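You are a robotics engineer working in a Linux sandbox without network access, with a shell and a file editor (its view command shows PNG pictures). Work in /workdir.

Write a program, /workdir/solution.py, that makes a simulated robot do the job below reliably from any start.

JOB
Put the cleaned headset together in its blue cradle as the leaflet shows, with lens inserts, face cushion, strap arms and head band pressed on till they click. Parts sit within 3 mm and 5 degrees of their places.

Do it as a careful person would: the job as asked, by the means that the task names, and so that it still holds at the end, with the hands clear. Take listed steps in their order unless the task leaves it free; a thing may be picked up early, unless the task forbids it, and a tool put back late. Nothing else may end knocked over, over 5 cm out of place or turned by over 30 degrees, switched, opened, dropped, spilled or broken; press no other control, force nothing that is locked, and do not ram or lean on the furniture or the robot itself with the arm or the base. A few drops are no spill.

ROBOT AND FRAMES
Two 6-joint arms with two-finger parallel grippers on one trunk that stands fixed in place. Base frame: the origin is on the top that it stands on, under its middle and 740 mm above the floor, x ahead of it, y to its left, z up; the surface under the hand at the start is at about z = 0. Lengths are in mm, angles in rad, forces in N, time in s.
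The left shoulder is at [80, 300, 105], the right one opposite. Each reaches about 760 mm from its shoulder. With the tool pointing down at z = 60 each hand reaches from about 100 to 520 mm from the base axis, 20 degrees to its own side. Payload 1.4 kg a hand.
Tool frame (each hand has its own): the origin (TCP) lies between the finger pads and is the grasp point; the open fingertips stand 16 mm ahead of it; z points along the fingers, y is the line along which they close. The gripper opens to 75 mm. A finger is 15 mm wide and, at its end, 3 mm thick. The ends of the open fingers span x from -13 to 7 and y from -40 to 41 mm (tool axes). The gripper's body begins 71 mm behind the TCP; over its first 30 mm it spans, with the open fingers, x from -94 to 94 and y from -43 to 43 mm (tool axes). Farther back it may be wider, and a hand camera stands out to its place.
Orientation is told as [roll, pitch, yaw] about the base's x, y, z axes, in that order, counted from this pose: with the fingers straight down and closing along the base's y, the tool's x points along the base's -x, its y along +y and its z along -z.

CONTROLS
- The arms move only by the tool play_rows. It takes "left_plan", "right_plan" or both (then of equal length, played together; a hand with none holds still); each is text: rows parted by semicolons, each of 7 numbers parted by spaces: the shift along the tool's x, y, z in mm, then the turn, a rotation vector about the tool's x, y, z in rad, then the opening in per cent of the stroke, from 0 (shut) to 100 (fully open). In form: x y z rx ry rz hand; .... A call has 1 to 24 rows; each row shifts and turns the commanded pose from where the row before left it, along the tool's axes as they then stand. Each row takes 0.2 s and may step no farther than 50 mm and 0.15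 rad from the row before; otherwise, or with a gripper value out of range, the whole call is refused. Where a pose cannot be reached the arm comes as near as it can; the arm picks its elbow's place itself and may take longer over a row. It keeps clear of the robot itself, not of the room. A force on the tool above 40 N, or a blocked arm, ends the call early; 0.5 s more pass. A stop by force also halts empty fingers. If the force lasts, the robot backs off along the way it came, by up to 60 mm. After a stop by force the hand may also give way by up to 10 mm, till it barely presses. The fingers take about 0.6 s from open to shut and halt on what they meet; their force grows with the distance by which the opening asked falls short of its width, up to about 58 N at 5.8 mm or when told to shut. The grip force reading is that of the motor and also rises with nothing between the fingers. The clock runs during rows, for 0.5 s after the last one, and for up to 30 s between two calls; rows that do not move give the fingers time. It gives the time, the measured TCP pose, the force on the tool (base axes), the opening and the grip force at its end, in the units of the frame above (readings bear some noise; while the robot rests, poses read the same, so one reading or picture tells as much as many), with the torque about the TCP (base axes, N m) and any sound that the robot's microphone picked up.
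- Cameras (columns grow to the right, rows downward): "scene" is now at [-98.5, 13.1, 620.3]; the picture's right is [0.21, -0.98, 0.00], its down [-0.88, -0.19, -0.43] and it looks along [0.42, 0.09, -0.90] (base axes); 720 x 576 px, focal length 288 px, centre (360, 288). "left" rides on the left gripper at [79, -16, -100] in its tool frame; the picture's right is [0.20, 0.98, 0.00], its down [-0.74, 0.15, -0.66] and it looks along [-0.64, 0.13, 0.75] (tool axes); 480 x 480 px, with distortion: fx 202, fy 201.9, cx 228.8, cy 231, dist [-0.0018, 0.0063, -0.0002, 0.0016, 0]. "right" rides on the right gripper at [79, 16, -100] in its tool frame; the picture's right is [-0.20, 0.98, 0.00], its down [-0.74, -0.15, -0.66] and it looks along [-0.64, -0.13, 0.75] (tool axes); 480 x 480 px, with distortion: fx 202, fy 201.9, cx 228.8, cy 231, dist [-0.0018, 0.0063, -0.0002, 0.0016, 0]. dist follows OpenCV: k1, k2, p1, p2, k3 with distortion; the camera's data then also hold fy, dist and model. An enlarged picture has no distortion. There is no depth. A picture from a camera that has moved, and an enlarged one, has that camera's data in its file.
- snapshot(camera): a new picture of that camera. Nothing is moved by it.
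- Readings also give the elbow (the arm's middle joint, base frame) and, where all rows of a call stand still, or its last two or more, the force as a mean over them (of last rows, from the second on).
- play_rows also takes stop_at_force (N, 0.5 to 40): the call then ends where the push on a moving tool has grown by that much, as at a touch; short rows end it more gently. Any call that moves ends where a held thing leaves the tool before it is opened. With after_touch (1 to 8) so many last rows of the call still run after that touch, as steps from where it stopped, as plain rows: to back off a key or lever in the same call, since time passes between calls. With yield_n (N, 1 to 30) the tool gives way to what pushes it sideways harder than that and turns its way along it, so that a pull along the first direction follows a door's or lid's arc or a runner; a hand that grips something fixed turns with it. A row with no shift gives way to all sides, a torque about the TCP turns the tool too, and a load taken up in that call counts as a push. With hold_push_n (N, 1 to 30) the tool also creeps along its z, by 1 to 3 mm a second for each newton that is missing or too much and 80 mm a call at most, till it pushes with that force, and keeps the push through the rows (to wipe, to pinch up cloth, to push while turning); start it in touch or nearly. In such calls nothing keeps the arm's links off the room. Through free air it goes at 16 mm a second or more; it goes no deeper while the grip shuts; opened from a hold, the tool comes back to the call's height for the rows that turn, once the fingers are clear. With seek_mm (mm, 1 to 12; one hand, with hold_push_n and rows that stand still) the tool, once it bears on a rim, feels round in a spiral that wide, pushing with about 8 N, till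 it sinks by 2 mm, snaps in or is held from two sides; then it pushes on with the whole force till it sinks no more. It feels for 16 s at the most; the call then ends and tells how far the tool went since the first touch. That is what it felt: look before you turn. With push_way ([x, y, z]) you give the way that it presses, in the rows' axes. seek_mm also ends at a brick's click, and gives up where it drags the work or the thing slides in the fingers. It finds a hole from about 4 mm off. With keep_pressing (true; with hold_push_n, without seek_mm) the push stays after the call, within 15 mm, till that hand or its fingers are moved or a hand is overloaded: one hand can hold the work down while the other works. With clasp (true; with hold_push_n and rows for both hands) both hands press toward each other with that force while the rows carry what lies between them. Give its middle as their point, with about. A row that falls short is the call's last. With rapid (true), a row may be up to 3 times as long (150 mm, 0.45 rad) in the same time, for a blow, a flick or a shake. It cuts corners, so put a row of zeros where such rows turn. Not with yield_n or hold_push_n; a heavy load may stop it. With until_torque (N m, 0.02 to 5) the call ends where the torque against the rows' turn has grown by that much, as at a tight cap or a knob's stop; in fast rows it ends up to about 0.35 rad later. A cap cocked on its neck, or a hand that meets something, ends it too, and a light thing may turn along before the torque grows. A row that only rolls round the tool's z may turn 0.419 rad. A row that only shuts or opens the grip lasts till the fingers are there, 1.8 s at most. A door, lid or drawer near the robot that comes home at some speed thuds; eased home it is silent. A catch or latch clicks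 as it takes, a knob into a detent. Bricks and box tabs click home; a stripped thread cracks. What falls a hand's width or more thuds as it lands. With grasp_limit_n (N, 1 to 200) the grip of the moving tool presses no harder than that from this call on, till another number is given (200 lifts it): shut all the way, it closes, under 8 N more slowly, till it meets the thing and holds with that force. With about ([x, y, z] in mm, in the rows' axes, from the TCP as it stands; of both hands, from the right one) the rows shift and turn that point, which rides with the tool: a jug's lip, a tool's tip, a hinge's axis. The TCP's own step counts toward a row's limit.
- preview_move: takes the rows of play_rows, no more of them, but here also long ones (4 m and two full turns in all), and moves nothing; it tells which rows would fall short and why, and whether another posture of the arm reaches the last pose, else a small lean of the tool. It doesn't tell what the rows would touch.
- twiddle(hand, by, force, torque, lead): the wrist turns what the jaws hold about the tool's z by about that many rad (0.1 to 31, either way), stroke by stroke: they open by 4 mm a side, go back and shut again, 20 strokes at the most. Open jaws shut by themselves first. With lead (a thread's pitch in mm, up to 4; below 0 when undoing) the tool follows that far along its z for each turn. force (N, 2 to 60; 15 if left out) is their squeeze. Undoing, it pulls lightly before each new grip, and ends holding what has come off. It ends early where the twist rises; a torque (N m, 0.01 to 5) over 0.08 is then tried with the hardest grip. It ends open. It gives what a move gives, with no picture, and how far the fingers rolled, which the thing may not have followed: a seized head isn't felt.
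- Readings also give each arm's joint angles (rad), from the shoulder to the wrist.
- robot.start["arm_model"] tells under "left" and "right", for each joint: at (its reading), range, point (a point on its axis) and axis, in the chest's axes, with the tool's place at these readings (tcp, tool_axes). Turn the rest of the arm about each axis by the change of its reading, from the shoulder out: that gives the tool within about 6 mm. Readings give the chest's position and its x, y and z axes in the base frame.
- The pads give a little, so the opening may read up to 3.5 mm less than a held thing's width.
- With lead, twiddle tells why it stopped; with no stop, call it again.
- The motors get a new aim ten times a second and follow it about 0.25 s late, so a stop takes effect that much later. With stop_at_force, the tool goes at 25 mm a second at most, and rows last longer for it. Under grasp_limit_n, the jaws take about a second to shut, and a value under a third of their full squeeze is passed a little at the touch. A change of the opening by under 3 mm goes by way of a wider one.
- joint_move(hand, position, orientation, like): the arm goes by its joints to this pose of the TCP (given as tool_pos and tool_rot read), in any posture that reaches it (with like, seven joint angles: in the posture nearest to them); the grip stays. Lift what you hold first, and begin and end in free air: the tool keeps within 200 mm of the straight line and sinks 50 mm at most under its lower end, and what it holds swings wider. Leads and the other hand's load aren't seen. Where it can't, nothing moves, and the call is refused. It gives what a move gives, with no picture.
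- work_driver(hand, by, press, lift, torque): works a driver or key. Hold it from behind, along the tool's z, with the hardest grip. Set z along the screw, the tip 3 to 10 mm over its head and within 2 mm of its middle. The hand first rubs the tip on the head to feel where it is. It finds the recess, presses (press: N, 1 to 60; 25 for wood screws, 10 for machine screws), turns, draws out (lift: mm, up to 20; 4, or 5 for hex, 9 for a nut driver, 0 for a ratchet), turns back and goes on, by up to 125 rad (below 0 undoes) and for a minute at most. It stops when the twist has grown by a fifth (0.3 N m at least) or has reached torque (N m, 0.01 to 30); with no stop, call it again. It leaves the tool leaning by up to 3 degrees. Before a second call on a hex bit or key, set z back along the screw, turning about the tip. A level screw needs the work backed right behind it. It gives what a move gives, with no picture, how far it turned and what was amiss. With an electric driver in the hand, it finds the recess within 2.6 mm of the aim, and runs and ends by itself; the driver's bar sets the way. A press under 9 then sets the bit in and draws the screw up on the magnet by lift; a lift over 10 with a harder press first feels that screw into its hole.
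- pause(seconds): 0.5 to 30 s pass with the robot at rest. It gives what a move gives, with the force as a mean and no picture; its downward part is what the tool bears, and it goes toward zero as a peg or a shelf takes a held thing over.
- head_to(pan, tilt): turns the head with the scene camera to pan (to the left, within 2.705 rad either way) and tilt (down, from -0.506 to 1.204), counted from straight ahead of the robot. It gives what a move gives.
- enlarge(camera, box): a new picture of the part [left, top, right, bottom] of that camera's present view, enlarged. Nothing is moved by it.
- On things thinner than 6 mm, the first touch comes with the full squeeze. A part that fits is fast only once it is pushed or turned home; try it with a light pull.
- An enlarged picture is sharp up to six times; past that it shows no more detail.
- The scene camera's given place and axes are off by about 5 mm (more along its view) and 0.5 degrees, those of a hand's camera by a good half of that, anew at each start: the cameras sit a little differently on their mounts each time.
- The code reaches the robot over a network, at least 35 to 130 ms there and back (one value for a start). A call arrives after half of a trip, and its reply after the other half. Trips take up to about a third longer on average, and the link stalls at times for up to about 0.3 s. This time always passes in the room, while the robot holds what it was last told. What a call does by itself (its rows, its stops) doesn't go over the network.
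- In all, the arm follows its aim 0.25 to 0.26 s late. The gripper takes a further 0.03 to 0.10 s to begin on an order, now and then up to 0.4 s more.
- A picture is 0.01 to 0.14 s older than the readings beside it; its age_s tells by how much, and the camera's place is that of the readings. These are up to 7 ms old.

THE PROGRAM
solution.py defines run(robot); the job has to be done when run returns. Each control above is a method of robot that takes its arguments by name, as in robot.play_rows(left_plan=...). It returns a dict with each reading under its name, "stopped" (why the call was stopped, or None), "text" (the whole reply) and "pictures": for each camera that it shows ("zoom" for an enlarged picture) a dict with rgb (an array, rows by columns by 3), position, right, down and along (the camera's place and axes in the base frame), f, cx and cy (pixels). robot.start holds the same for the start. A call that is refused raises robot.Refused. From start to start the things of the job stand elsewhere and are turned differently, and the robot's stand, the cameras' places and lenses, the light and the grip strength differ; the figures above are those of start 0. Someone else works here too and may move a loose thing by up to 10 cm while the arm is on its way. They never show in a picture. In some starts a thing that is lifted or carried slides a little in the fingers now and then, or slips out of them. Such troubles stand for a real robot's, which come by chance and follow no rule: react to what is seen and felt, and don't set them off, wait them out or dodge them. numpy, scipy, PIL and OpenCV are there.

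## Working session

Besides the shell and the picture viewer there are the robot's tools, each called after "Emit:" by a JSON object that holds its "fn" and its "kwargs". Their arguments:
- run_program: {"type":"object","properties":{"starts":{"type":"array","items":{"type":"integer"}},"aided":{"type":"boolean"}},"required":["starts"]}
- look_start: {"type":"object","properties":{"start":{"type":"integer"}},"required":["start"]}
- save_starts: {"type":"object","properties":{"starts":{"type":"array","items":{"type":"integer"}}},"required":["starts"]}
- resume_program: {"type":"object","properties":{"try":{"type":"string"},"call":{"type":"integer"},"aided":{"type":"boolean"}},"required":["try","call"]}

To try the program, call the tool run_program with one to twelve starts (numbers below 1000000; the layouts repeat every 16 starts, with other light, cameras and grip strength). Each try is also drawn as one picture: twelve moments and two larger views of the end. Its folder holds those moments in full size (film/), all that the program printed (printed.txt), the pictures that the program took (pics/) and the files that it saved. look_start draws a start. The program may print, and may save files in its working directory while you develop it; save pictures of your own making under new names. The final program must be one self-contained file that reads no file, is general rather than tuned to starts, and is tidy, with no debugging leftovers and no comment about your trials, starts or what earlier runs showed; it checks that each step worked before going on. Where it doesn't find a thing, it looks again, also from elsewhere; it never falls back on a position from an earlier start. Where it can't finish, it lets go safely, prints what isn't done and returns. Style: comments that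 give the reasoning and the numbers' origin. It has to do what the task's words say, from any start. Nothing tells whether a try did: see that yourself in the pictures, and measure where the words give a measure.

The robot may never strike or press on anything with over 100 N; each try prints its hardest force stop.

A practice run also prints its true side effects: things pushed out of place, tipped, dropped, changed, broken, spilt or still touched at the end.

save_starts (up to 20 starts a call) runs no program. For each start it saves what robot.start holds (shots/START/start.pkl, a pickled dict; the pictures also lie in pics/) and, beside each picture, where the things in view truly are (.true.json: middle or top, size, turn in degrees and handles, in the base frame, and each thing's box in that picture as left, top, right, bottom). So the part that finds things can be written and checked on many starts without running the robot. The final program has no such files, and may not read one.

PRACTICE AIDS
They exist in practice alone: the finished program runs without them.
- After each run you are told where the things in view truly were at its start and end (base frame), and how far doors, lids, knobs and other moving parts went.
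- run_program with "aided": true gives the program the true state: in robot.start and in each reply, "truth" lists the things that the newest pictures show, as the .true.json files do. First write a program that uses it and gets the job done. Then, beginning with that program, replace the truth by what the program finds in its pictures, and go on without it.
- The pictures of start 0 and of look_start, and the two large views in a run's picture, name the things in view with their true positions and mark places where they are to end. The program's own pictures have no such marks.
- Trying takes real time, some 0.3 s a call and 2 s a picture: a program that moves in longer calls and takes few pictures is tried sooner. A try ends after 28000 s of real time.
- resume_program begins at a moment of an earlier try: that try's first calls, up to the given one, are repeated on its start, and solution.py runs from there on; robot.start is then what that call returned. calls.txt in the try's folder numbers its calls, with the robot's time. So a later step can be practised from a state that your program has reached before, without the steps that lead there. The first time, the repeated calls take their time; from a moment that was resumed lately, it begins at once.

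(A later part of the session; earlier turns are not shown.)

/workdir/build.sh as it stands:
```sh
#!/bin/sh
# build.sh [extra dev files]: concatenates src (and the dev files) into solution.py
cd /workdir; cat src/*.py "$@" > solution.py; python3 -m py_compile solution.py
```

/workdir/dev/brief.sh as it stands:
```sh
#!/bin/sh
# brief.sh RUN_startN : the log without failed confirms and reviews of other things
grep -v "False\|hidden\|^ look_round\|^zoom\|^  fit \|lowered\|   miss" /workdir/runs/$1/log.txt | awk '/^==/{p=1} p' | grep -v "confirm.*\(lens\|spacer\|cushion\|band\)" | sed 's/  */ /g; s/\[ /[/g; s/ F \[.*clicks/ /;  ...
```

```bash
cd /workdir && dev/brief.sh 034_start122 | tail -n +81 | cut -c1-200 | head -70; echo ------; dev/brief.sh 034_start119 | cut -c1-200 | head -50
```

```text
 sight [97] 2 arm92 cra100 vis96 blo81 arm98 cus95 fra100 ins88 ins93 | [2.1 1.2 -0.1 0.4 0.2 -0.5] [0. -0. 0. 0. 0. -0.]
 sight [98] 3 arm85 cra100 vis89 blo78 arm98 cus95 fra100 ins87 ins95 | [-0.6 0.6 -0. -0.1 0.4 0.1] [-0. -0. -0. -0. -0. -0.]
 sight [99] 2 arm91 cra100 vis87 blo71 arm0 cus96 fra94 ins86 ins88 | [-0.5 -0.7 1.6 -0.3 0.3 -0. ] [-0. 0. -0. 0. 0. -0.]
 sight [100, 101] 2 cra100/98 vis89/80 blo73 cus96/97 fra94/98 ins87/92 ins88/86 arm90/0 arm99 | [-0.1 -0.4 0.4 0. 0.1 0.1] [0. 0.
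 sight [102, 103] 3 cra100/97 vis90/81 blo65 arm0/97 cus96/97 fra94/100 ins88/89 ins90/85 arm94/0 | [-0.7 -0.7 0.5 0.2 0. 0.2] [0.
the strap arm did not slip on
 feel [104] 2 arm95 | [0. 0. 0. 0. 0. 0.] [-0.3 -0.1 0.4 0. -0.9 -0.2]
 sight [105] 3 arm86 cra97 vis85 blo85 arm100 cus95 fra100 ins91 ins80 | [0.7 0.3 -0.2 -0.2 0.1 -0.3] [-0. -0. -0. 0. -0. 0.]
 sight [106] 3 arm85 cra97 vis85 blo75 arm100 cus95 fra100 ins88 ins96 | [-0.8 0.2 0.6 0.1 0.3 0.1] [0. -0. 0. -0. -0. 0.]
 sight [107] 2 arm91 cra100 vis89 blo75 arm0 cus97 fra98 ins91 ins89 | [-1. -1.3 1.3 -0. 0.2 0.3] [-0. 0. -0. -0. 0. 0.]
 sight [108, 109] 2 cra100/98 vis88/81 blo68 cus97/96 fra97/98 ins89/89 ins92/86 arm90/0 arm99 | [0.4 0.2 0.8 0. 0. -0.1] [0. 0. 0
 sight [110, 111] 2 cra100/97 vis90/81 blo67 cus97/98 fra95/100 ins89/89 ins87/84 arm93/0 arm97 | [-0.5 -0.6 -0.1 -0. -0. 0.2] [-0
 sight [112, 113] 2 cra100/98 vis90/83 blo70 cus96/97 fra94/99 ins89/90 ins90/84 arm95/0 arm96 | [-0.4 0.2 -0.4 -0. -0. 0.1] [-0.1
the strap arm has stopped too high to be let go
 feel [114] 2 arm92 | [0. 0. 0. 0. 0. 0.] [-0.2 -0. 0.5 0. -1.4 -0.5]
 sight [115] 2 arm92 cra97 vis88 blo86 arm100 cus94 fra100 ins97 ins88 | [-0.2 0.7 -0.2 0. 0. -0.2] [-0. -0. -0. -0. -0. 0.]
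 sight [116] 3 arm92 cra97 vis88 blo72 arm100 cus97 fra100 ins87 ins95 | [-0.1 -0.3 0.2 -0.1 0.4 0.3] [-0.3 -0.1 0.3 0. -1.9 -0.4]
 sight [117] 2 arm92 cra100 vis88 blo73 arm0 cus96 fra95 ins86 ins91 | [-0.8 -0.4 1.9 -0.3 0.1 0.1] [0. -0. 0. 0. -0. -0.]
 sight [118, 119] 2 cra100/99 vis85/81 blo74 cus96/96 fra95/100 ins88/92 ins90/84 arm95/0 arm99 | [-0. -0.4 -0.2 -0. 0. 0.1] [0. -
 sight [120, 121] 2 cra98/98 vis84/84 blo70 cus93/96 fra95/98 ins89/88 ins88/86 arm94/0 arm96 | [-1.2 -1.2 0.8 0.2 -0. 0.1] [-0. 0
 >> 490.7 heard snap
 press off [-0.5 0.2 -0. 0. 0.2 -0.1]  True t 490.7
== head band [369.8 -348.1 -26.5] right w 33.5 lean 36 seat [308.1 51.5 121.6 -89.6] t 504.0 
 sight [123] 1 ban98 | [1.3 -6.3 0.9 -0.1 0.2 -0. ] 
 sight [124] 1 ban99 | [0.9 0. 1.4 -0.1 0.1 0.1] 
 sight [125] 1 ban94 | [0.4 0.2 0. -0.2 0. 0.1] 
 held 33.2 off plan [1. 0. 0.2 0. 0.2 0. ]
 feel [126] 1 ban98 | [0. 0. 0. 0. 0. 0.] [-0. 0.1 -0.1 0.1 0.1 0.1]
 sight [127, 128] 2 cra0/100 vis0/73 arm0/97 cus97/97 fra0/100 ins88/79 ban93/94 ins81 arm95 | [0.2 -1.5 0.2 0.6 -0.1 0. ] [-0.2 0
 sight [129] 2 ban93 cra95 vis90 arm0 cus95 fra0 ins90 | [-0.8 2.2 0.2 -0. 0. -0.2] [0. 0. 0. 0. -0. -0.]
 trim left [-0.5 0.5 -0.3 -0.7 0.5 -1.7] leeway 0.26
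 sight [130, 131] 2 cra100/98 vis90/81 arm0/98 cus97/97 fra0/99 ins84/77 ban96/91 ins82 arm95 | [0.1 -1. 0.6 -0.1 0. -0.1] [-0. -0
 >> 544.9 heard snap
 fit_on off [-0.4 0.7 -0.5 -0.3 -0.1 -0.2]  True t 544.9
 press off [-0.4 0.7 -0.5 -0.3 -0.1 -0.2]  True t 544.9
The headset is together.
------
== lens insert [525.2 -214.8 -33.8] right w 46 lean 15 seat [315.7 -141. 53.1 -44.7] t 89.9 
 sight [29] 1 blo68 ins99 | [-6.4 -1.5 -8.5 0.1 -0.2 -0.1] 
 sight [30] 1 ins94 | [-1.1 0.4 -0.7 0.1 -0.1 -0.1] 
 sight [31] 1 ins87 | [-0.6 0. -0.5 0.1 0.1 -0. ] 
 sight [32] 1 ins86 | [0.8 0.7 -0.2 0. 0.1 -0. ] 
 held 44.5 off plan [-0.8 0. -1.3 0. -0. 0. ]
 feel [33] 2 ins96 | [0. 0. 0. 0. 0. 0.] [0.1 -0.5 -1. -0.3 -0.6 0.2]
 sight [34] 2 ins94 cra95 vis86 ban96 blo88 arm0 ins100 cus97 | [-3.5 -0.9 3.3 0.8 0. -0.4] [0. 0. 0. -0. 0. -0.]
 sight [35] 2 ins92 cra96 vis85 blo0 ins96 | [-1.4 -0. -1.1 0.1 -0.1 0. ] [-0. -0. -0. 0. -0. -0.]
 trim left [-0. -0.3 -0.7] leeway 0.47
 sight [36, 37] 2 cra95/96 vis85/73 blo0 ins100 ins91/94 | [0.5 0.1 0.5 0.1 0.1 0.1] [0.5 0.1 -0.6 0. 0.4 -0. ]
 sight [38, 39] 2 cra95/96 vis86/71 ins100 ins91/94 | [-1.4 -0.6 0.1 -0.1 0.1 0.3] [0.1 0. -0.2 0. 0.1 -0. ]
 sight [40, 41] 2 cra94/95 vis86/70 ins100 ins92/92 | [0.2 0.8 -0.3 -0.2 0. -0. ] [0. 0.1 -0.1 0. 0. -0. ]
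the lens insert did not go home
 confirm [43] head strap arm True [96] [540.8 -331.3 7.7 -42. ] from guess 1
 confirm [44] head strap arm True [88] [499.3 -294.8 7.6 -42.2] from guess 0
== lens insert [316. -141.1 -45.3] right w 46 lean 16 seat [315.8 -141. 53.2 -44.7] t 197.0 
 sight [48] 1 cra86 vis89 ins94 | [5.9 2.8 4.8 -0.5 -0.4 0.2] 
 sight [49] 1 cra0 vis98 ins91 | [0.8 0. -0.3 -0.1 0.3 -0.1] 
 sight [50] 1 cra87 vis95 ins90 | [-1. -1.1 -0.6 0.1 -0.2 -0.2] 
 >> 220.5 heard snap
 held 44.5 off plan [0.9 0. 0.3 0. 0. 0. ]
 press off [-0.4 -0.3 -1.8 0.8 -0.4 -165.1]  True t 220.5
 confirm [52] head strap arm True [100] [540.2 -330.9 7.6 -42. ] from guess 1
 confirm [53] head strap arm True [88] [498.9 -294.6 7.5 -42.3] from guess 0
== lens insert [232.8 -289.7 -34.5] right w 46 lean 0 seat [361.4 -185.9 53. -44.7] t 233.9 
 sight [56] 1 ins93 | [0.2 -3.6 1.9 0.4 -1.2 0.4] 
 sight [57] 1 ins92 | [0.2 -1. -1. 0.2 -0.1 -0. ] 
 sight [58] 1 ins84 | [0.3 0.5 0.2 -0.2 0.1 0. ] 
 held 44.1 off plan [-0.3 0. -0.7 0. 0.1 0. ]
 feel [59] 3 ins78 | [0. 0. 0. 0. 0. 0.] [0.1 -0.4 -0.1 0.1 -0.3 -0.1]
 sight [60] 2 ins88 cra99 vis98 ban0 blo92 arm0 ins95 | [5.4 1.1 -1.9 -0.2 0.2 -0.1] [-0. 0. -0. -0. 0. -0.]
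 sight [61] 3 ins87 cra98 vis96 blo91 ins98 | [-0.1 0.7 -2.6 -0.1 0.5 0.2] [-0. 0. -0. -0. 0. -0.]
 sight [62, 63] 3 cra99/93 vis95/82 blo96 ins96/100 ins87/90 | [-0.4 0.1 -0.2 0. -0. 0. ] [0.4 0.1 -0.6 0. 0.4 -0. ]
 >> 277.0 heard snap
 fit_on off [-1.1 0.5 0.4 -0.1 0.5 0.2]  True t 277.0
 press off [-1.1 0.5 0.4 -0.1 0.5 0.2]  True t 277.0
 confirm [65] head strap arm True [100] [539.4 -330.6 7.5 -42.1] from guess 1
 confirm [66] head strap arm True [94] [498.5 -294.4 7.4 -42.6] from guess 1
== spacer frame [234. 150.7 31.9] left w 7.7 lean 30 seat [335.8 -166.3 53.1 -44.6] t 287.5 
 sight [68] 1 fra90 | [-5.5 -0.7 -0.1 0.4 -0.8 -0.2] 
 sight [69] 1 fra88 | [-0.6 -0.5 -0.1 0.2 -0.2 -0.1] 
 sight [70] 1 fra85 | [0.7 -0.4 -0.4 -0. 0.2 0. ] 
 held 6.8 off plan [0.5 0. -0.5 0. 0.5 0. ]
 feel [71] 3 fra82 | [0. 0. 0. 0. 0. 0.] [0.5 0.2 -0.5 -0.1 -0. 0.1]
 sight [72] 2 fra88 cra92 vis96 ban88 blo82 arm0 ins100 ins98 cus81 | [6.1 -9.5 -1.8 0.4 1.3 0.1] [0. -0. 0. -0.1 0. 0. ]
 sight [73] 2 fra89 cra100 vis90 ban98 blo0 arm0 ins94 ins97 cus80 | [-0.4 -2.5 -0.3 0.1 -0. 0.2] [-0. -0. -0. -0. -0. 0.]
 trim left [0. 0.3 2. -0. 0.3 0.8] leeway 0.48
 sight [74, 75] 2 cra100/97 vis91/74 ban97 blo0 arm0 ins90/93 ins97/88 cus76 fra88/91 | [-0.2 -0.5 0.1 0.1 -0.1 0.1] [-0.1 -0.1 0.
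 sight [76, 77] 3 cra98/98 vis75/71 ban91 ins92/100 ins97/91 cus87 fra86/92 | [0.4 0.8 0.4 -0.1 0. 0. ] [-0. -0. -0. 0.1 -0.1 -0. 
```

```bash
cd /workdir && cat src/80_job.py
```

```text
# ---------------------------------------------------------------------------
# The job
# ---------------------------------------------------------------------------


class Job:
    def __init__(self, robot):
        self.robot, self.scene = robot, Scene(robot)
        self.planner = Planner(self.scene)

    # ----- moving through free air

    def travel(self, arm, goal):
        arm.recall(goal)
        arm.follow(Room(self.scene, arm, arm.held).route(arm.q, goal))
        if arm.adrift:
            arm.anchor()
            arm.adrift = False

    def swing(self, arm, goal):
        if np.abs(arm.q - goal).max() < 0.1:
            return
        if self.scene.known:
            self.travel(arm, goal)
        else:
            arm.follow(np.linspace(arm.q, goal, 12)[1:])

    def park(self):
        for arm in self.scene.arms:
            self.swing(arm, PARKED)

    def approach(self, arm, tool, target):
        """Come down to a tool pose, given as a function, looking at the target on the way.

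        The first look is taken 30 mm clear of everything, since till then the hand's place is unsure.
        """
        room, q = Room(self.scene, arm, arm.held), inverse(arm.side, tool())
        lift = max(np.arange(0.06, 0.45, 0.03),
                   key=lambda by: min(room.gaps(arm_spheres(arm.side, lifted(q, by), arm.load())).min(), 30) - 10 * by)
        self.travel(arm, lifted(q, lift))
        arm.way_out = arm.tool.local
        for doubt, end in ((7, lift / 2), (2, 0)) if lift > 0.13 else ((7, 0),):
            if target:
                self.scene.sight(arm, target, doubt)
            arm.follow(np.linspace(arm.q, lifted(inverse(arm.side, tool()), end), 6)[1:])

    def withdraw(self, arm):
        way_out, arm.way_out = arm.way_out, None
        if way_out is not None:
            arm.line(way_out, 6)

    # ----- finding

    def get_ready(self):
        """Fold the arms out of the head's sight, find everything, and let each hand take its bearings on the cradle."""
        for arm in self.scene.arms:
            up = lifted(arm.q, 0.3)
            arm.follow(np.vstack([np.linspace(arm.q, up, 5)[1:], np.linspace(up, np.r_[up[0], FOLDED], 10)[1:]]))
            self.scene.calibrate(arm)
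        self.park()
        self.find([self.scene.cradle], [None])
        self.find(self.scene.parts, [None], False)
        for arm in self.scene.arms:
            x, y, _ = self.scene.cradle.world[:3, 3] - arm_base(arm.side)
            self.swing(arm, np.r_[np.clip(-SIDES[arm.side] * np.arctan2(y, x) - 0.3, -0.8, 0.7), FOLDED])
            with contextlib.suppress(Setback):
                self.scene.sight(arm, self.scene.cradle, 10)
            self.park()

    def find(self, wanted, eyes, insist=True):
        """Look for the wanted things, and while one is missing again with the arms swung elsewhere."""
        scene = self.scene
        for lookout in [PARKED] + LOOKOUTS:
            if all(thing in scene.known for thing in wanted):
                break
            for arm in scene.arms:
                with contextlib.suppress(Setback):
                    self.swing(arm, lookout)
            for eye in eyes:
                if any(thing not in scene.known for thing in wanted):
                    scene.look_round(eye)
        self.park()
        lacking = [thing.name for thing in wanted if thing not in scene.known]
        if lacking and insist:
            raise Setback("not found: " + ", ".join(lacking))

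    # ----- taking up

    def pick(self, arm, part, grasp):
        """Grip the part; tells the tool's pose there."""
        scene = self.scene
        turn = Room(scene, arm, part).best_turn(part, lying(part.world), grasp)[1]
        part.local = part.local @ turn

        def tool(back=np.eye(4)):
            return part.world @ grasp.tool @ back

        arm.opening, arm.latched = grasp.opening, False
        self.approach(arm, lambda: tool(BACK_OFF), part)
        arm.way_out = tool(BACK_OFF)
        for back in (5, 0):
            scene.sight(arm, part, 2)
            arm.line(tool(pose(-back * Z)), 6)
        if arm.trim(tool(), [PAD], 1.0, 3) > 3.5:  # half the room beside each finger
            raise Setback(f"the fingers do not get round the {part.name}")
        origin = arm.tool.local
        with contextlib.suppress(Setback):  # on a stop by force the hand backs off; the opening tells if the part came
            arm.grip(0)
            origin = arm.tool.local
        # The pads give by up to 3.5 mm; on a strap they may have caught the collar, which is 6 mm thicker.
        if not max(grasp.width - 4.5, 2) < arm.reading("width") < grasp.width + 7:
            arm.grip(grasp.opening)
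            scene.forget(part)
            raise Setback(f"the fingers missed the {part.name}")
        # The pads centre and square what they grip. Along them and about their axis it stays as it was seen.
        off = twist(pose(-PAD) @ inv(origin) @ part.world @ grasp.tool @ pose(PAD)) * [1, 0, 1, 0, 1, 0]
        part.parent, part.local = arm.tool, pose(PAD) @ pose(off[:3], off[3:]) @ pose(-PAD) @ inv(grasp.tool)
        part.askew = False
        arm.held, arm.way_out = part, raised(arm.tool.local, LIFT)
        return origin

    # ----- putting down

    def put(self, arm, grasp, place):
        """Bring the held part to a place, and if that is its seat press it home."""
        part = arm.held
        strain, turn = Room(self.scene, arm, part).best_turn(part, place, grasp.as_held(part), 0.02)
        if strain == np.inf:
            raise Setback(f"the {part.name} cannot be put there as it lies in the fingers")
        goal = Place(place.local @ turn, place.parent, place.entry)
        if place.parent:
            self.fit_on(arm, goal)
        else:
            self.set_down(arm, self.tool_over(arm, goal, 0), 12)
        if place in part.seats:
            self.press(arm, goal)
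        if self.miss(arm, goal)[1] > (min(goal.entry / 2, 8) if place.parent else UNSEEN):
            raise Setback(f"the {part.name} has stopped too high to be let go")

    def leave(self, arm, place):
        """Let the held part go at its place, if it has one, and note whether it is home."""
        part = arm.held
        home = place in part.seats and self.home(arm, place)
        if place:
            part.parent, part.local, part.doubt = None, place.world, 2 if place.parent else 8
        else:
            self.scene.forget(part)
        arm.held, arm.way_out = None, None
        with contextlib.suppress(Setback):
            arm.ease()
        arm.way_out = arm.tool.local @ BACK_OFF
        try:
            arm.grip(min(arm.reading("width") + 15, STROKE))
            self.withdraw(arm)
        except Setback as setback:
            self.recover(setback)
        if place in part.seats:
            # Only a catch that still holds with the hand off counts. Otherwise the part is loose, and is gripped anew.
            if not (arm.latched if part.has_catch else home):
                raise Setback(f"the {part.name} did not go home")
            part.seat = place
            part.ride(self.scene.visor)

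    def tool_over(self, arm, goal, height):
        return raised(goal.world, height) @ inv(arm.held.local)

    def miss(self, arm, goal):
        """How far the held part's mates are from their places: sideways, and the highest one's height."""
        off = apply(arm.held.world, arm.held.mates) - apply(goal.world, arm.held.mates)
        return norm(off[:, :2]).max(), off[:, 2].max()

    def lower(self, arm, tool, depth):
        """Go down the upright through a tool pose till something stops the hand, at most to this depth under it.

        A step is 6 mm, so what is met is pressed with about 6 N.
        """
        height = (arm.tool.local - tool)[2, 3]
        while height > 1 - depth and not arm.latched:
            arm.line(raised(tool, max(height - 6, -depth - 1)), 3, False)
            before, height = height, (arm.tool.local - tool)[2, 3]
            if height > before - 1.5:
                return

    def set_down(self, arm, tool, clearance):
        self.approach(arm, lambda: raised(tool, clearance), None)
        self.lower(arm, tool, 25)

    def fit_on(self, arm, goal):
        """Line the part up just over its guides, then lower it on them."""
        scene, part, target = self.scene, arm.held, goal.lineage()[-1]
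        self.approach(arm, lambda: self.tool_over(arm, goal, goal.entry + 7), target)
        scene.sight(arm, target, 2)
        for _ in range(4):
            if arm.trim(self.tool_over(arm, goal, goal.entry + 3), apply(part.local, part.mates), 0.7) > 5:
                raise Setback(f"something keeps the {part.name} from its place")
            scene.sight(arm, target, 1, True)
            if self.miss(arm, goal)[0] < 1:  # the guides' chamfers take up about 2 mm
                break
        arm.way_out = self.tool_over(arm, goal, goal.entry + 8)
        # Till the guides have it, it goes down turned as it is: a joint that stands still adds no scatter.
        shift = (apply(goal.world, part.mates) - apply(part.world, part.mates)).mean(0)
        self.lower(arm, pose(shift + (goal.entry - 3) * Z) @ arm.tool.local, 0)
        self.lower(arm, self.tool_over(arm, goal, 0), 0)
        if not arm.latched:
            arm.ease()  # a catch that took during the look would go unheard
        if not arm.latched:
            scene.sight(arm, target, 1.5, True)
            aside, above = self.miss(arm, goal)
            if aside > (5 if above < goal.entry - 3.5 else 1.5):  # beside a guide, or on top of one
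                raise Setback(f"the {part.name} did not slip on")

    def home(self, arm, goal):
        """Whether the held part has clicked or, if it has no catch, lies flat."""
        return arm.latched if arm.held.has_catch else self.miss(arm, goal)[1] < 1.5

    def press(self, arm, goal):
        """Press ever harder till the part is home; tells whether it is. A catch needs 4 to 10 N."""
        if not self.home(arm, goal):
            arm.line(raised(arm.tool.local, -4), 3, False)  # takes up the joints' friction
        aim, middle = arm.aim, apply(arm.held.world, arm.held.mates).mean(0)
        for force in range(4, 29, 4):
            if not self.home(arm, goal):
                arm.send([aim + arm.lean(-force * Z, middle)])
        if not self.home(arm, goal):
            arm.ease()
            self.scene.sight(arm, self.scene.cradle, 1.5, True)
        return self.home(arm, goal)

    # ----- the whole

    def recover(self, setback):
        """Find out whether the hands still hold what they did, and take them out of tight places."""
        print(setback)
        for arm in self.scene.arms:
            with contextlib.suppress(Setback):
                if arm.held:
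                    arm.send([], rest=4)
                    if arm.reading("width") < 2:
                        self.scene.forget(arm.held)
                        arm.held = None
                self.withdraw(arm)

    def deliver(self, arm, grasp, place, origin):
        """Put the held part in its place; failing that, where it can be gripped anew, or back, or straight down."""
        part = arm.held
        for attempt in range(9):
            try:
                if attempt == 0 and self.scene.seats_under(part) and self.press(arm, place):
                    break  # it had been left loose on its seat
                self.withdraw(arm)
                if attempt < 6:
                    self.scene.feel(arm)
                    if attempt >= 4:
                        takes = {(arm, grasp.as_held(part)): 0}
                        place = self.planner.stopover(part, takes, self.scene.free_seats(part))[2]
                    self.put(arm, grasp, place)
                elif attempt < 8:
                    place = None
                    self.set_down(arm, origin, LIFT)
                else:
                    self.lower(arm, arm.tool.local, part.corners()[:, 2].min() + UNSEEN)
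                break
            except Setback as setback:
                if arm.latched:  # lifted now, it would take the visor with it
                    break
                self.recover(setback)
                if not arm.held:
                    return
        self.leave(arm, place)

    def install(self, like):
        """Fit one of these like parts, or bring it a stage nearer."""
        scene = self.scene
        self.park()
        scene.review()
        self.find(like, [None] + scene.arms)
        part, arm, grasp, place = self.planner.plan(like)
        self.planner.tries[arm, grasp] += 1
        try:
            origin = self.pick(arm, part, grasp)
        except Setback:
            self.planner.tries[arm, grasp] += 4 * (part in scene.known)  # if the part is there, the grasp is at fault
            raise
        self.deliver(arm, grasp, place, origin)

    def work(self):
        self.get_ready()
        for name in dict.fromkeys(part.name for part in self.scene.parts):
            for attempt in itertools.count():
                like = [part for part in self.scene.parts if part.name == name and not part.seat]
                if not like:
                    break
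                if attempt == 10:
                    raise Setback(f"the {name} will not go on, and the later parts must wait for it")
                try:
                    self.install(like)
                except Setback as setback:
                    self.recover(setback)


def run(robot):
    job = Job(robot)
    for step in (job.work, job.park):
        try:
            step()
        except Setback as setback:
            job.recover(setback)
    undone = [part.name for part in job.scene.parts if not part.seat]
    print("Not fitted: " + ", ".join(undone) if undone else "The headset is together.")
```

```bash
cd /workdir && ./build.sh && cp solution.py /tmp/final_035.py && cat src/10_poses.py src/20_kin.py src/50_arm.py
```

```text
"""Put the headset together in its cradle, in the leaflet's order: lenses, spacer, cushion, strap arms, band.

The arms' readings are several millimetres and degrees off, and the guides take up about 2 mm. So nothing
is placed by the readings alone. Each thing has a model of its shape, which is laid on the edges in the
pictures. One such fit tells where the hand, the part in it and its seat are to each other, and the hand is
then moved by the difference. A part counts as fitted once its catch has been heard to snap.

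Whatever does not come off raises a Setback. The hand then backs out, the parts are looked for afresh, and
the step is planned anew.
"""

import collections
import contextlib
import functools
import itertools

import cv2
import numpy as np
from scipy.linalg import block_diag
from scipy.spatial import cKDTree
from scipy.spatial.transform import Rotation

# ---------------------------------------------------------------------------
# Poses: 4 x 4 matrices, lengths in mm, angles in rad
# ---------------------------------------------------------------------------

X, Y, Z = np.eye(3)
DOWN = np.diag([-1.0, 1, -1, 1])  # the tool at orientation [0, 0, 0]


def pose(place=(0, 0, 0), turn=(0, 0, 0)):
    """A pose from a place and a rotation vector."""
    T = np.eye(4)
    T[:3, :3] = cv2.Rodrigues(np.asarray(turn, float))[0]
    T[:3, 3] = place
    return T


def twist(T):
    """The place and the rotation vector of a pose, as six numbers."""
    return np.r_[T[:3, 3], Rotation.from_matrix(T[:3, :3]).as_rotvec()]


def inv(T):
    back = np.eye(4)
    back[:3, :3] = T[:3, :3].T
    back[:3, 3] = -T[:3, 3] @ T[:3, :3]
    return back


def apply(T, points):
    return np.asarray(points, float) @ T[:3, :3].T + T[:3, 3]


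def raised(T, height):
    return pose(height * Z) @ T


def heading(T):
    return np.arctan2(T[1, 0], T[0, 0])


def norm(v):
    return np.linalg.norm(v, axis=-1)


def first(row):
    return row[0]


class Frame:
    """A pose that rides on another one (on the base frame if there is none)."""

    def __init__(self, local, parent=None):
        self.local, self.parent = local, parent

    @property
    def world(self):
        return self.parent.world @ self.local if self.parent else self.local

    def lineage(self):
        return [self] + (self.parent.lineage() if self.parent else [])

    def ride(self, parent):
        """Change the parent without moving."""
        self.local = inv(parent.world) @ self.world if parent else self.world
        self.parent = parent


# ---------------------------------------------------------------------------
# Kinematics and bulk of an arm. Link lengths and joint ranges are those of
# robot.start["arm_model"], without its third joint, which cannot move.
# ---------------------------------------------------------------------------

SIDES = {"left": 1, "right": -1}
LOWEST = np.array([-2.583, -1.536, 0.5, -1.536, 0.035, -2.059])  # the elbow stays 0.5 rad bent
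HIGHEST = np.array([3.019, 2.059, 3.054, 1.536, 3.107, 2.059])
UPPER_ARM, FOREARM, WRIST, HAND = 264.0, (-60.0, 0, 245.0), 74.2, (44.0, 0, 166.1)
PAD = np.array([0, 0, 8.5])  # middle of the round fingertip: 16 mm less half the finger's width


def arm_base(side):
    return np.array([60.0, 300 * SIDES[side], 105])


def joint_frames(side, q):
    """The frame after each joint, the joint axes in those frames, and the tool's pose."""
    s = SIDES[side]
    axes = (-s * Z, Y, Y, Y, -s * X, -s * Z)
    offsets = (arm_base(side), 20 * X, UPPER_ARM * Z, FOREARM, WRIST * Z, 0 * Z)
    T, frames = np.eye(4), []
    for axis, offset, angle in zip(axes, offsets, q - [0, 0, 0, 0, np.pi / 2, 0]):
        T = T @ pose(offset, axis * angle)
        frames.append(T)
    return frames, axes, T @ pose(HAND)


def forward(side, q):
    return joint_frames(side, q)[2]


def inverse(side, T):
    """Joint angles, elbow up. Beyond reach the elbow comes out straight, which is out of range."""
    s = SIDES[side]
    wrist = T[:3, 3] - T[:3, :3] @ HAND - arm_base(side)
    azimuth = np.arctan2(wrist[1], wrist[0])
    M = pose(turn=-azimuth * Z)[:3, :3] @ T[:3, :3]
    pitch = np.arctan2(M[0, 2], M[2, 2]) % (2 * np.pi)
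    out = np.hypot(wrist[0], wrist[1]) - 20 - WRIST * np.sin(pitch)
    up = wrist[2] - WRIST * np.cos(pitch)
    forearm = norm(FOREARM)
    bend = np.arccos(np.clip((out ** 2 + up ** 2 - UPPER_ARM ** 2 - forearm ** 2) / (2 * UPPER_ARM * forearm), -1, 1))
    shoulder = np.arctan2(out, up) - np.arctan2(forearm * np.sin(bend), UPPER_ARM + forearm * np.cos(bend))
    elbow = bend - np.arctan2(FOREARM[0], FOREARM[2])
    return np.array([-s * azimuth, shoulder, elbow, pitch - shoulder - elbow,
                     np.pi / 2 + s * np.arcsin(np.clip(M[1, 2], -1, 1)), -s * np.arctan2(M[1, 0], M[1, 1])])


def leeway(q):
    """How far the nearest joint is from the end of its range."""
    return min((q - LOWEST).min(), (HIGHEST - q).min())


def jacobian(side, q, point):
    """How a point that rides with the tool moves with each joint (3 x 6)."""
    frames, axes, _ = joint_frames(side, q)
    return np.array([np.cross(T[:3, :3] @ axis, point - T[:3, 3]) for T, axis in zip(frames, axes)]).T


# A finger is a wedge with a fin toward -x. Levels: z, least x, greatest x, thickness.
FINGER = ((14.5, -4, 4, 3), (9, -11, 7, 3.4), (2, -17, 7, 4.6), (-7, -24, 7, 7), (-18, -33, 7, 11),
          (-31, -44, 7, 16), (-45, -58, 9, 22), (-60, -92, 11, 26))


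@functools.lru_cache
def hand_spheres(side, width):
    """The gripper as spheres (x, y, z, radius) in the tool frame."""
    spheres = [(x, way * (width + t) / 2, z, t / 2) for z, x0, x1, t in FINGER for way in (-1, 1)
               for x in np.linspace(x0 + t / 2, x1 - t / 2, 2 if z > 10 else 4)]
    spheres += [(x, y, -86, 22) for x in (-76, -44, -10) for y in (-26, 26)]
    lens_side = -16 * SIDES[side]
    spheres += [(-44, 0, -125, 36), (10, lens_side / 3, -125, 12), (35, lens_side / 2, -118, 12),
                (58, lens_side, -114, 12), (85, lens_side, -108, 22)]
    return np.array(spheres, float)


# The links as spheres: joint frame, then x, y, z in it and the radius.
LINKS = ([(1, 0, 0, z, 48) for z in (70, 135, 200)] + [(2, 0, 0, 0, 55)]
         + [(2, -60, 0, z, 42) for z in (30, 85, 140, 195)] + [(3, 0, 0, 0, 48), (3, 0, 0, 40, 48), (4, 0, 0, 0, 48)])


# The arms' feet and the head's mast, which leans back, as spheres. They are some 20 mm larger than
# life: this is where preview_move has the robot keep clear of itself.
FEET = [(65, s * 300 + y, z, radius) for s in SIDES.values()
        for y, z, radius in ((-74, 30, 54), (-37, 30, 54), (37, 30, 54), (74, 30, 54), (0, 50, 72), (0, 95, 72))]
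BODY = np.array(FEET + [(-z / 3, 0, z, 75 if z < 60 else 52) for z in range(10, 500, 40)])


def arm_spheres(side, q, hand):
    """The links and the given tool-frame spheres in the base frame."""
    frames, _, tool = joint_frames(side, q)
    links = np.array([np.r_[apply(frames[j], place), radius] for j, *place, radius in LINKS])
    return np.vstack([links, np.c_[apply(tool, hand[:, :3]), hand[:, 3]]])


# ---------------------------------------------------------------------------
# Driving an arm. Each joint is a spring with friction: it stops short of its
# command by a lag, and beyond that it pushes in proportion.
# ---------------------------------------------------------------------------

STROKE = 75.0
STIFFNESS = np.array([80, 80, 80, 10, 10, 10]) * 1e3  # N mm a rad, from command, reading and force in a press
USUAL_LAG = np.array([7, 16, 19, 21, 19, 16]) * 1e-3
SCATTER = 0.003  # a joint that is moved comes to rest about this far from its aim
LEVERS = np.array([450, 450, 350, 220, 200, 130])  # mm a rad, about the most that each joint moves anything


class Setback(Exception):
    """A step did not come off; the state has to be looked at afresh."""


class Arm:
    def __init__(self, robot, side):
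        self.robot, self.side, self.reply = robot, side, robot.start
        self.command, self.opening = self.read_pose(), STROKE
        self.bias = np.zeros(6)  # true joint angles less the read ones
        self.sightings = []  # postures, each with the bias seen there
        self.lag = {1: USUAL_LAG.copy(), -1: -USUAL_LAG}
        self.tool = Frame(self.command)
        self.camera = Frame(inv(self.command) @ camera_pose(robot.start["pictures"][side]), self.tool)
        self.gripper = Thing("gripper", gripper_shape(STROKE), self.tool)
        self.held, self.latched = None, False
        self.adrift = False  # a call broke off in a tight place, so the commanded pose may be a little different
        self.way_out = None  # in a tight place: the tool pose to withdraw to

    def reading(self, name):
        return self.reply[f"{self.side}_{name}"]

    def read_pose(self):
        return pose(self.reading("tool_pos"), Rotation.from_euler("xyz", self.reading("tool_rot")).as_rotvec()) @ DOWN

    @property
    def q(self):
        return inverse(self.side, self.read_pose()) + self.bias

    @property
    def aim(self):
        return inverse(self.side, self.command) + self.bias

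    def spheres(self):
        return arm_spheres(self.side, self.q, hand_spheres(self.side, self.reading("width")))

    def load(self):
        """The hand and what it holds, as spheres in the tool frame."""
        hand = hand_spheres(self.side, max(self.opening, self.reading("width")))
        if not self.held:
            return hand
        return np.vstack([hand, np.c_[apply(self.held.local, self.held.spheres[:, :3]), self.held.spheres[:, 3]]])

    def take_in(self, reply):
        self.reply = reply
        self.tool.local = forward(self.side, self.q)
        self.gripper.mesh = gripper_shape(self.reading("width"))
        self.listen(reply)

    def listen(self, reply):
        """A catch snaps as it takes and pops as it lets go."""
        heard = str(reply.get("heard"))
        self.latched = "snap" in heard or self.latched and "pop" not in heard

    def trust_sight(self):
        """Keep the difference between the seen and the read pose for the next moves."""
        self.bias = self.bias + inverse(self.side, self.tool.local) - self.q
        self.sightings.append((self.q, self.bias))

    def recall(self, goal):
        """The bias changes with the posture: take it from the sightings nearest to the goal."""
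        if self.sightings:
            postures, biases = np.array(self.sightings).transpose(1, 0, 2)
            self.bias = np.average(biases, 0, (norm((postures - goal) * LEVERS) ** 2 + 30 ** 2) ** -2)
            self.tool.local = forward(self.side, self.q)

    def send(self, aims, rest=2, **options):
        """Command these joint angles one after another, in as many rows as their steps need."""
        steps, q0 = [], self.aim
        for q in aims:
            q = np.clip(q - self.bias, LOWEST + 0.01, HIGHEST - 0.01) + self.bias
            step = twist(inv(forward(self.side, q0)) @ forward(self.side, q))
            count = int(max(norm(step[:3]) / 42, norm(step[3:]) / 0.13)) + 1  # a row may go 50 mm and 0.15 rad
            steps += list(np.linspace(q0, q, count + 1)[1:])
            q0 = q
        steps += [q0] * rest
        for begin in range(0, len(steps), 24):
            rows, command = [], self.command
            for q in steps[begin:begin + 24]:
                row = np.round(twist(inv(command) @ forward(self.side, q - self.bias)), 5)
                command = command @ pose(row[:3], row[3:])
                rows.append(" ".join(f"{v:.5f}" for v in row) + f" {100 * self.opening / STROKE:.1f}")
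            try:
                self.take_in(self.robot.play_rows(**{f"{self.side}_plan": ";".join(rows)}, **options))
            except self.robot.Refused as refusal:
                raise Setback(f"{self.side} arm: {refusal}") from None
            self.command = command
            if self.reply["stopped"] or "short by" in self.reply["text"]:
                self.command, self.adrift = self.read_pose(), True
                if "commanded pose is now the measured one" not in self.reply["text"]:
                    self.anchor()
                raise Setback(f"{self.side} arm: {self.reply['stopped'] or 'a row fell short'}")

    def anchor(self):
        """Make the commanded pose known again after a broken call: rows only tell steps, joint_move tells a pose."""
        with contextlib.suppress(self.robot.Refused):
            self.take_in(self.robot.joint_move(
                hand=self.side, position=self.command[:3, 3].tolist(), like=list(self.reading("joint angles")),
                orientation=Rotation.from_matrix((self.command @ DOWN)[:3, :3]).as_euler("xyz").tolist()))

    def follow(self, path, free=True):
        """Go through these joint angles, each joint commanded ahead by its lag."""
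        start, aims, way = self.q, [], np.zeros(6)
        lag = np.clip(self.aim - start, self.lag[-1] / 2, self.lag[1] / 2)  # half way in, friction holds a joint still
        before = start
        for q in path:
            going = np.abs(q - before) > 0.0015
            way = np.where(going, np.sign(q - before), way)
            before = np.where(going, q, before)
            lag = np.where(way > 0, self.lag[1], np.where(way < 0, self.lag[-1], lag))
            aims.append(before + lag)
        self.send(aims)
        if free:
            left = self.aim - self.q
            for s in BOTH:
                # The lag is known where the joint slid, and at least this large where it stuck.
                known = (way == s) & ((np.abs(self.q - start) > 0.003) | (s * left > s * self.lag[s]))
                seen = s * np.clip(s * left, 0, 2 * USUAL_LAG)
                self.lag[s] = np.where(known, (self.lag[s] + seen) / 2, self.lag[s])

    def line(self, T, step=10, free=True):
        """Move the tool straight to T."""
        start = self.tool.local
        way = twist(inv(start) @ T)
        count = int(max(norm(way[:3]) / step, norm(way[3:]) / 0.06)) + 1
        path = [inverse(self.side, start @ pose(way[:3] * t, way[3:] * t)) for t in np.arange(1, count + 1) / count]
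        if min(leeway(q - self.bias) for q in path) < -0.03:
            raise Setback(f"{self.side} arm: out of reach")
        self.follow(path, free)

    def trim(self, T, points, within, tries=6):
        """Bring points of the tool frame to where they lie with the tool at T; tells the miss that is left.

        Every joint that moves adds its scatter, so each try moves only those that gain more than they add.
        Height counts less than the level miss, and a turn counts as its travel at 25 mm.
        """
        weights = np.r_[np.tile([1, 1, 0.5], len(points)) / np.sqrt(len(points)), [25] * 3]
        for attempt in itertools.count():
            now, q = self.tool.local, self.q
            miss = weights * np.r_[(apply(T, points) - apply(now, points)).ravel(), twist(T @ inv(now))[3:]]
            if norm(miss) < within or attempt == tries:
                return norm(miss)
            frames, axes, _ = joint_frames(self.side, q)
            slopes = weights[:, None] * np.vstack([jacobian(self.side, q, p) for p in apply(now, points)]
                                                  + [np.array([F[:3, :3] @ a for F, a in zip(frames, axes)]).T])
            options = []
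            for used in list(itertools.product((0, 1), repeat=6))[1:]:
                part = slopes * used
                change = np.linalg.solve(part.T @ part + 10 * np.eye(6), part.T @ miss)
                options.append((norm(miss - part @ change) ** 2 + SCATTER ** 2 * (part ** 2).sum(), tuple(change)))
            self.follow([q + min(options)[1]])

    def lean(self, force, point):
        """The change of command that makes the tool push with this force at this point."""
        return jacobian(self.side, self.q, point).T @ force / STIFFNESS

    def ease(self):
        """Stop pushing."""
        self.send([self.q])

    def grip(self, opening, limit=200):
        self.opening = opening
        self.send([], rest=6, grasp_limit_n=limit)
```

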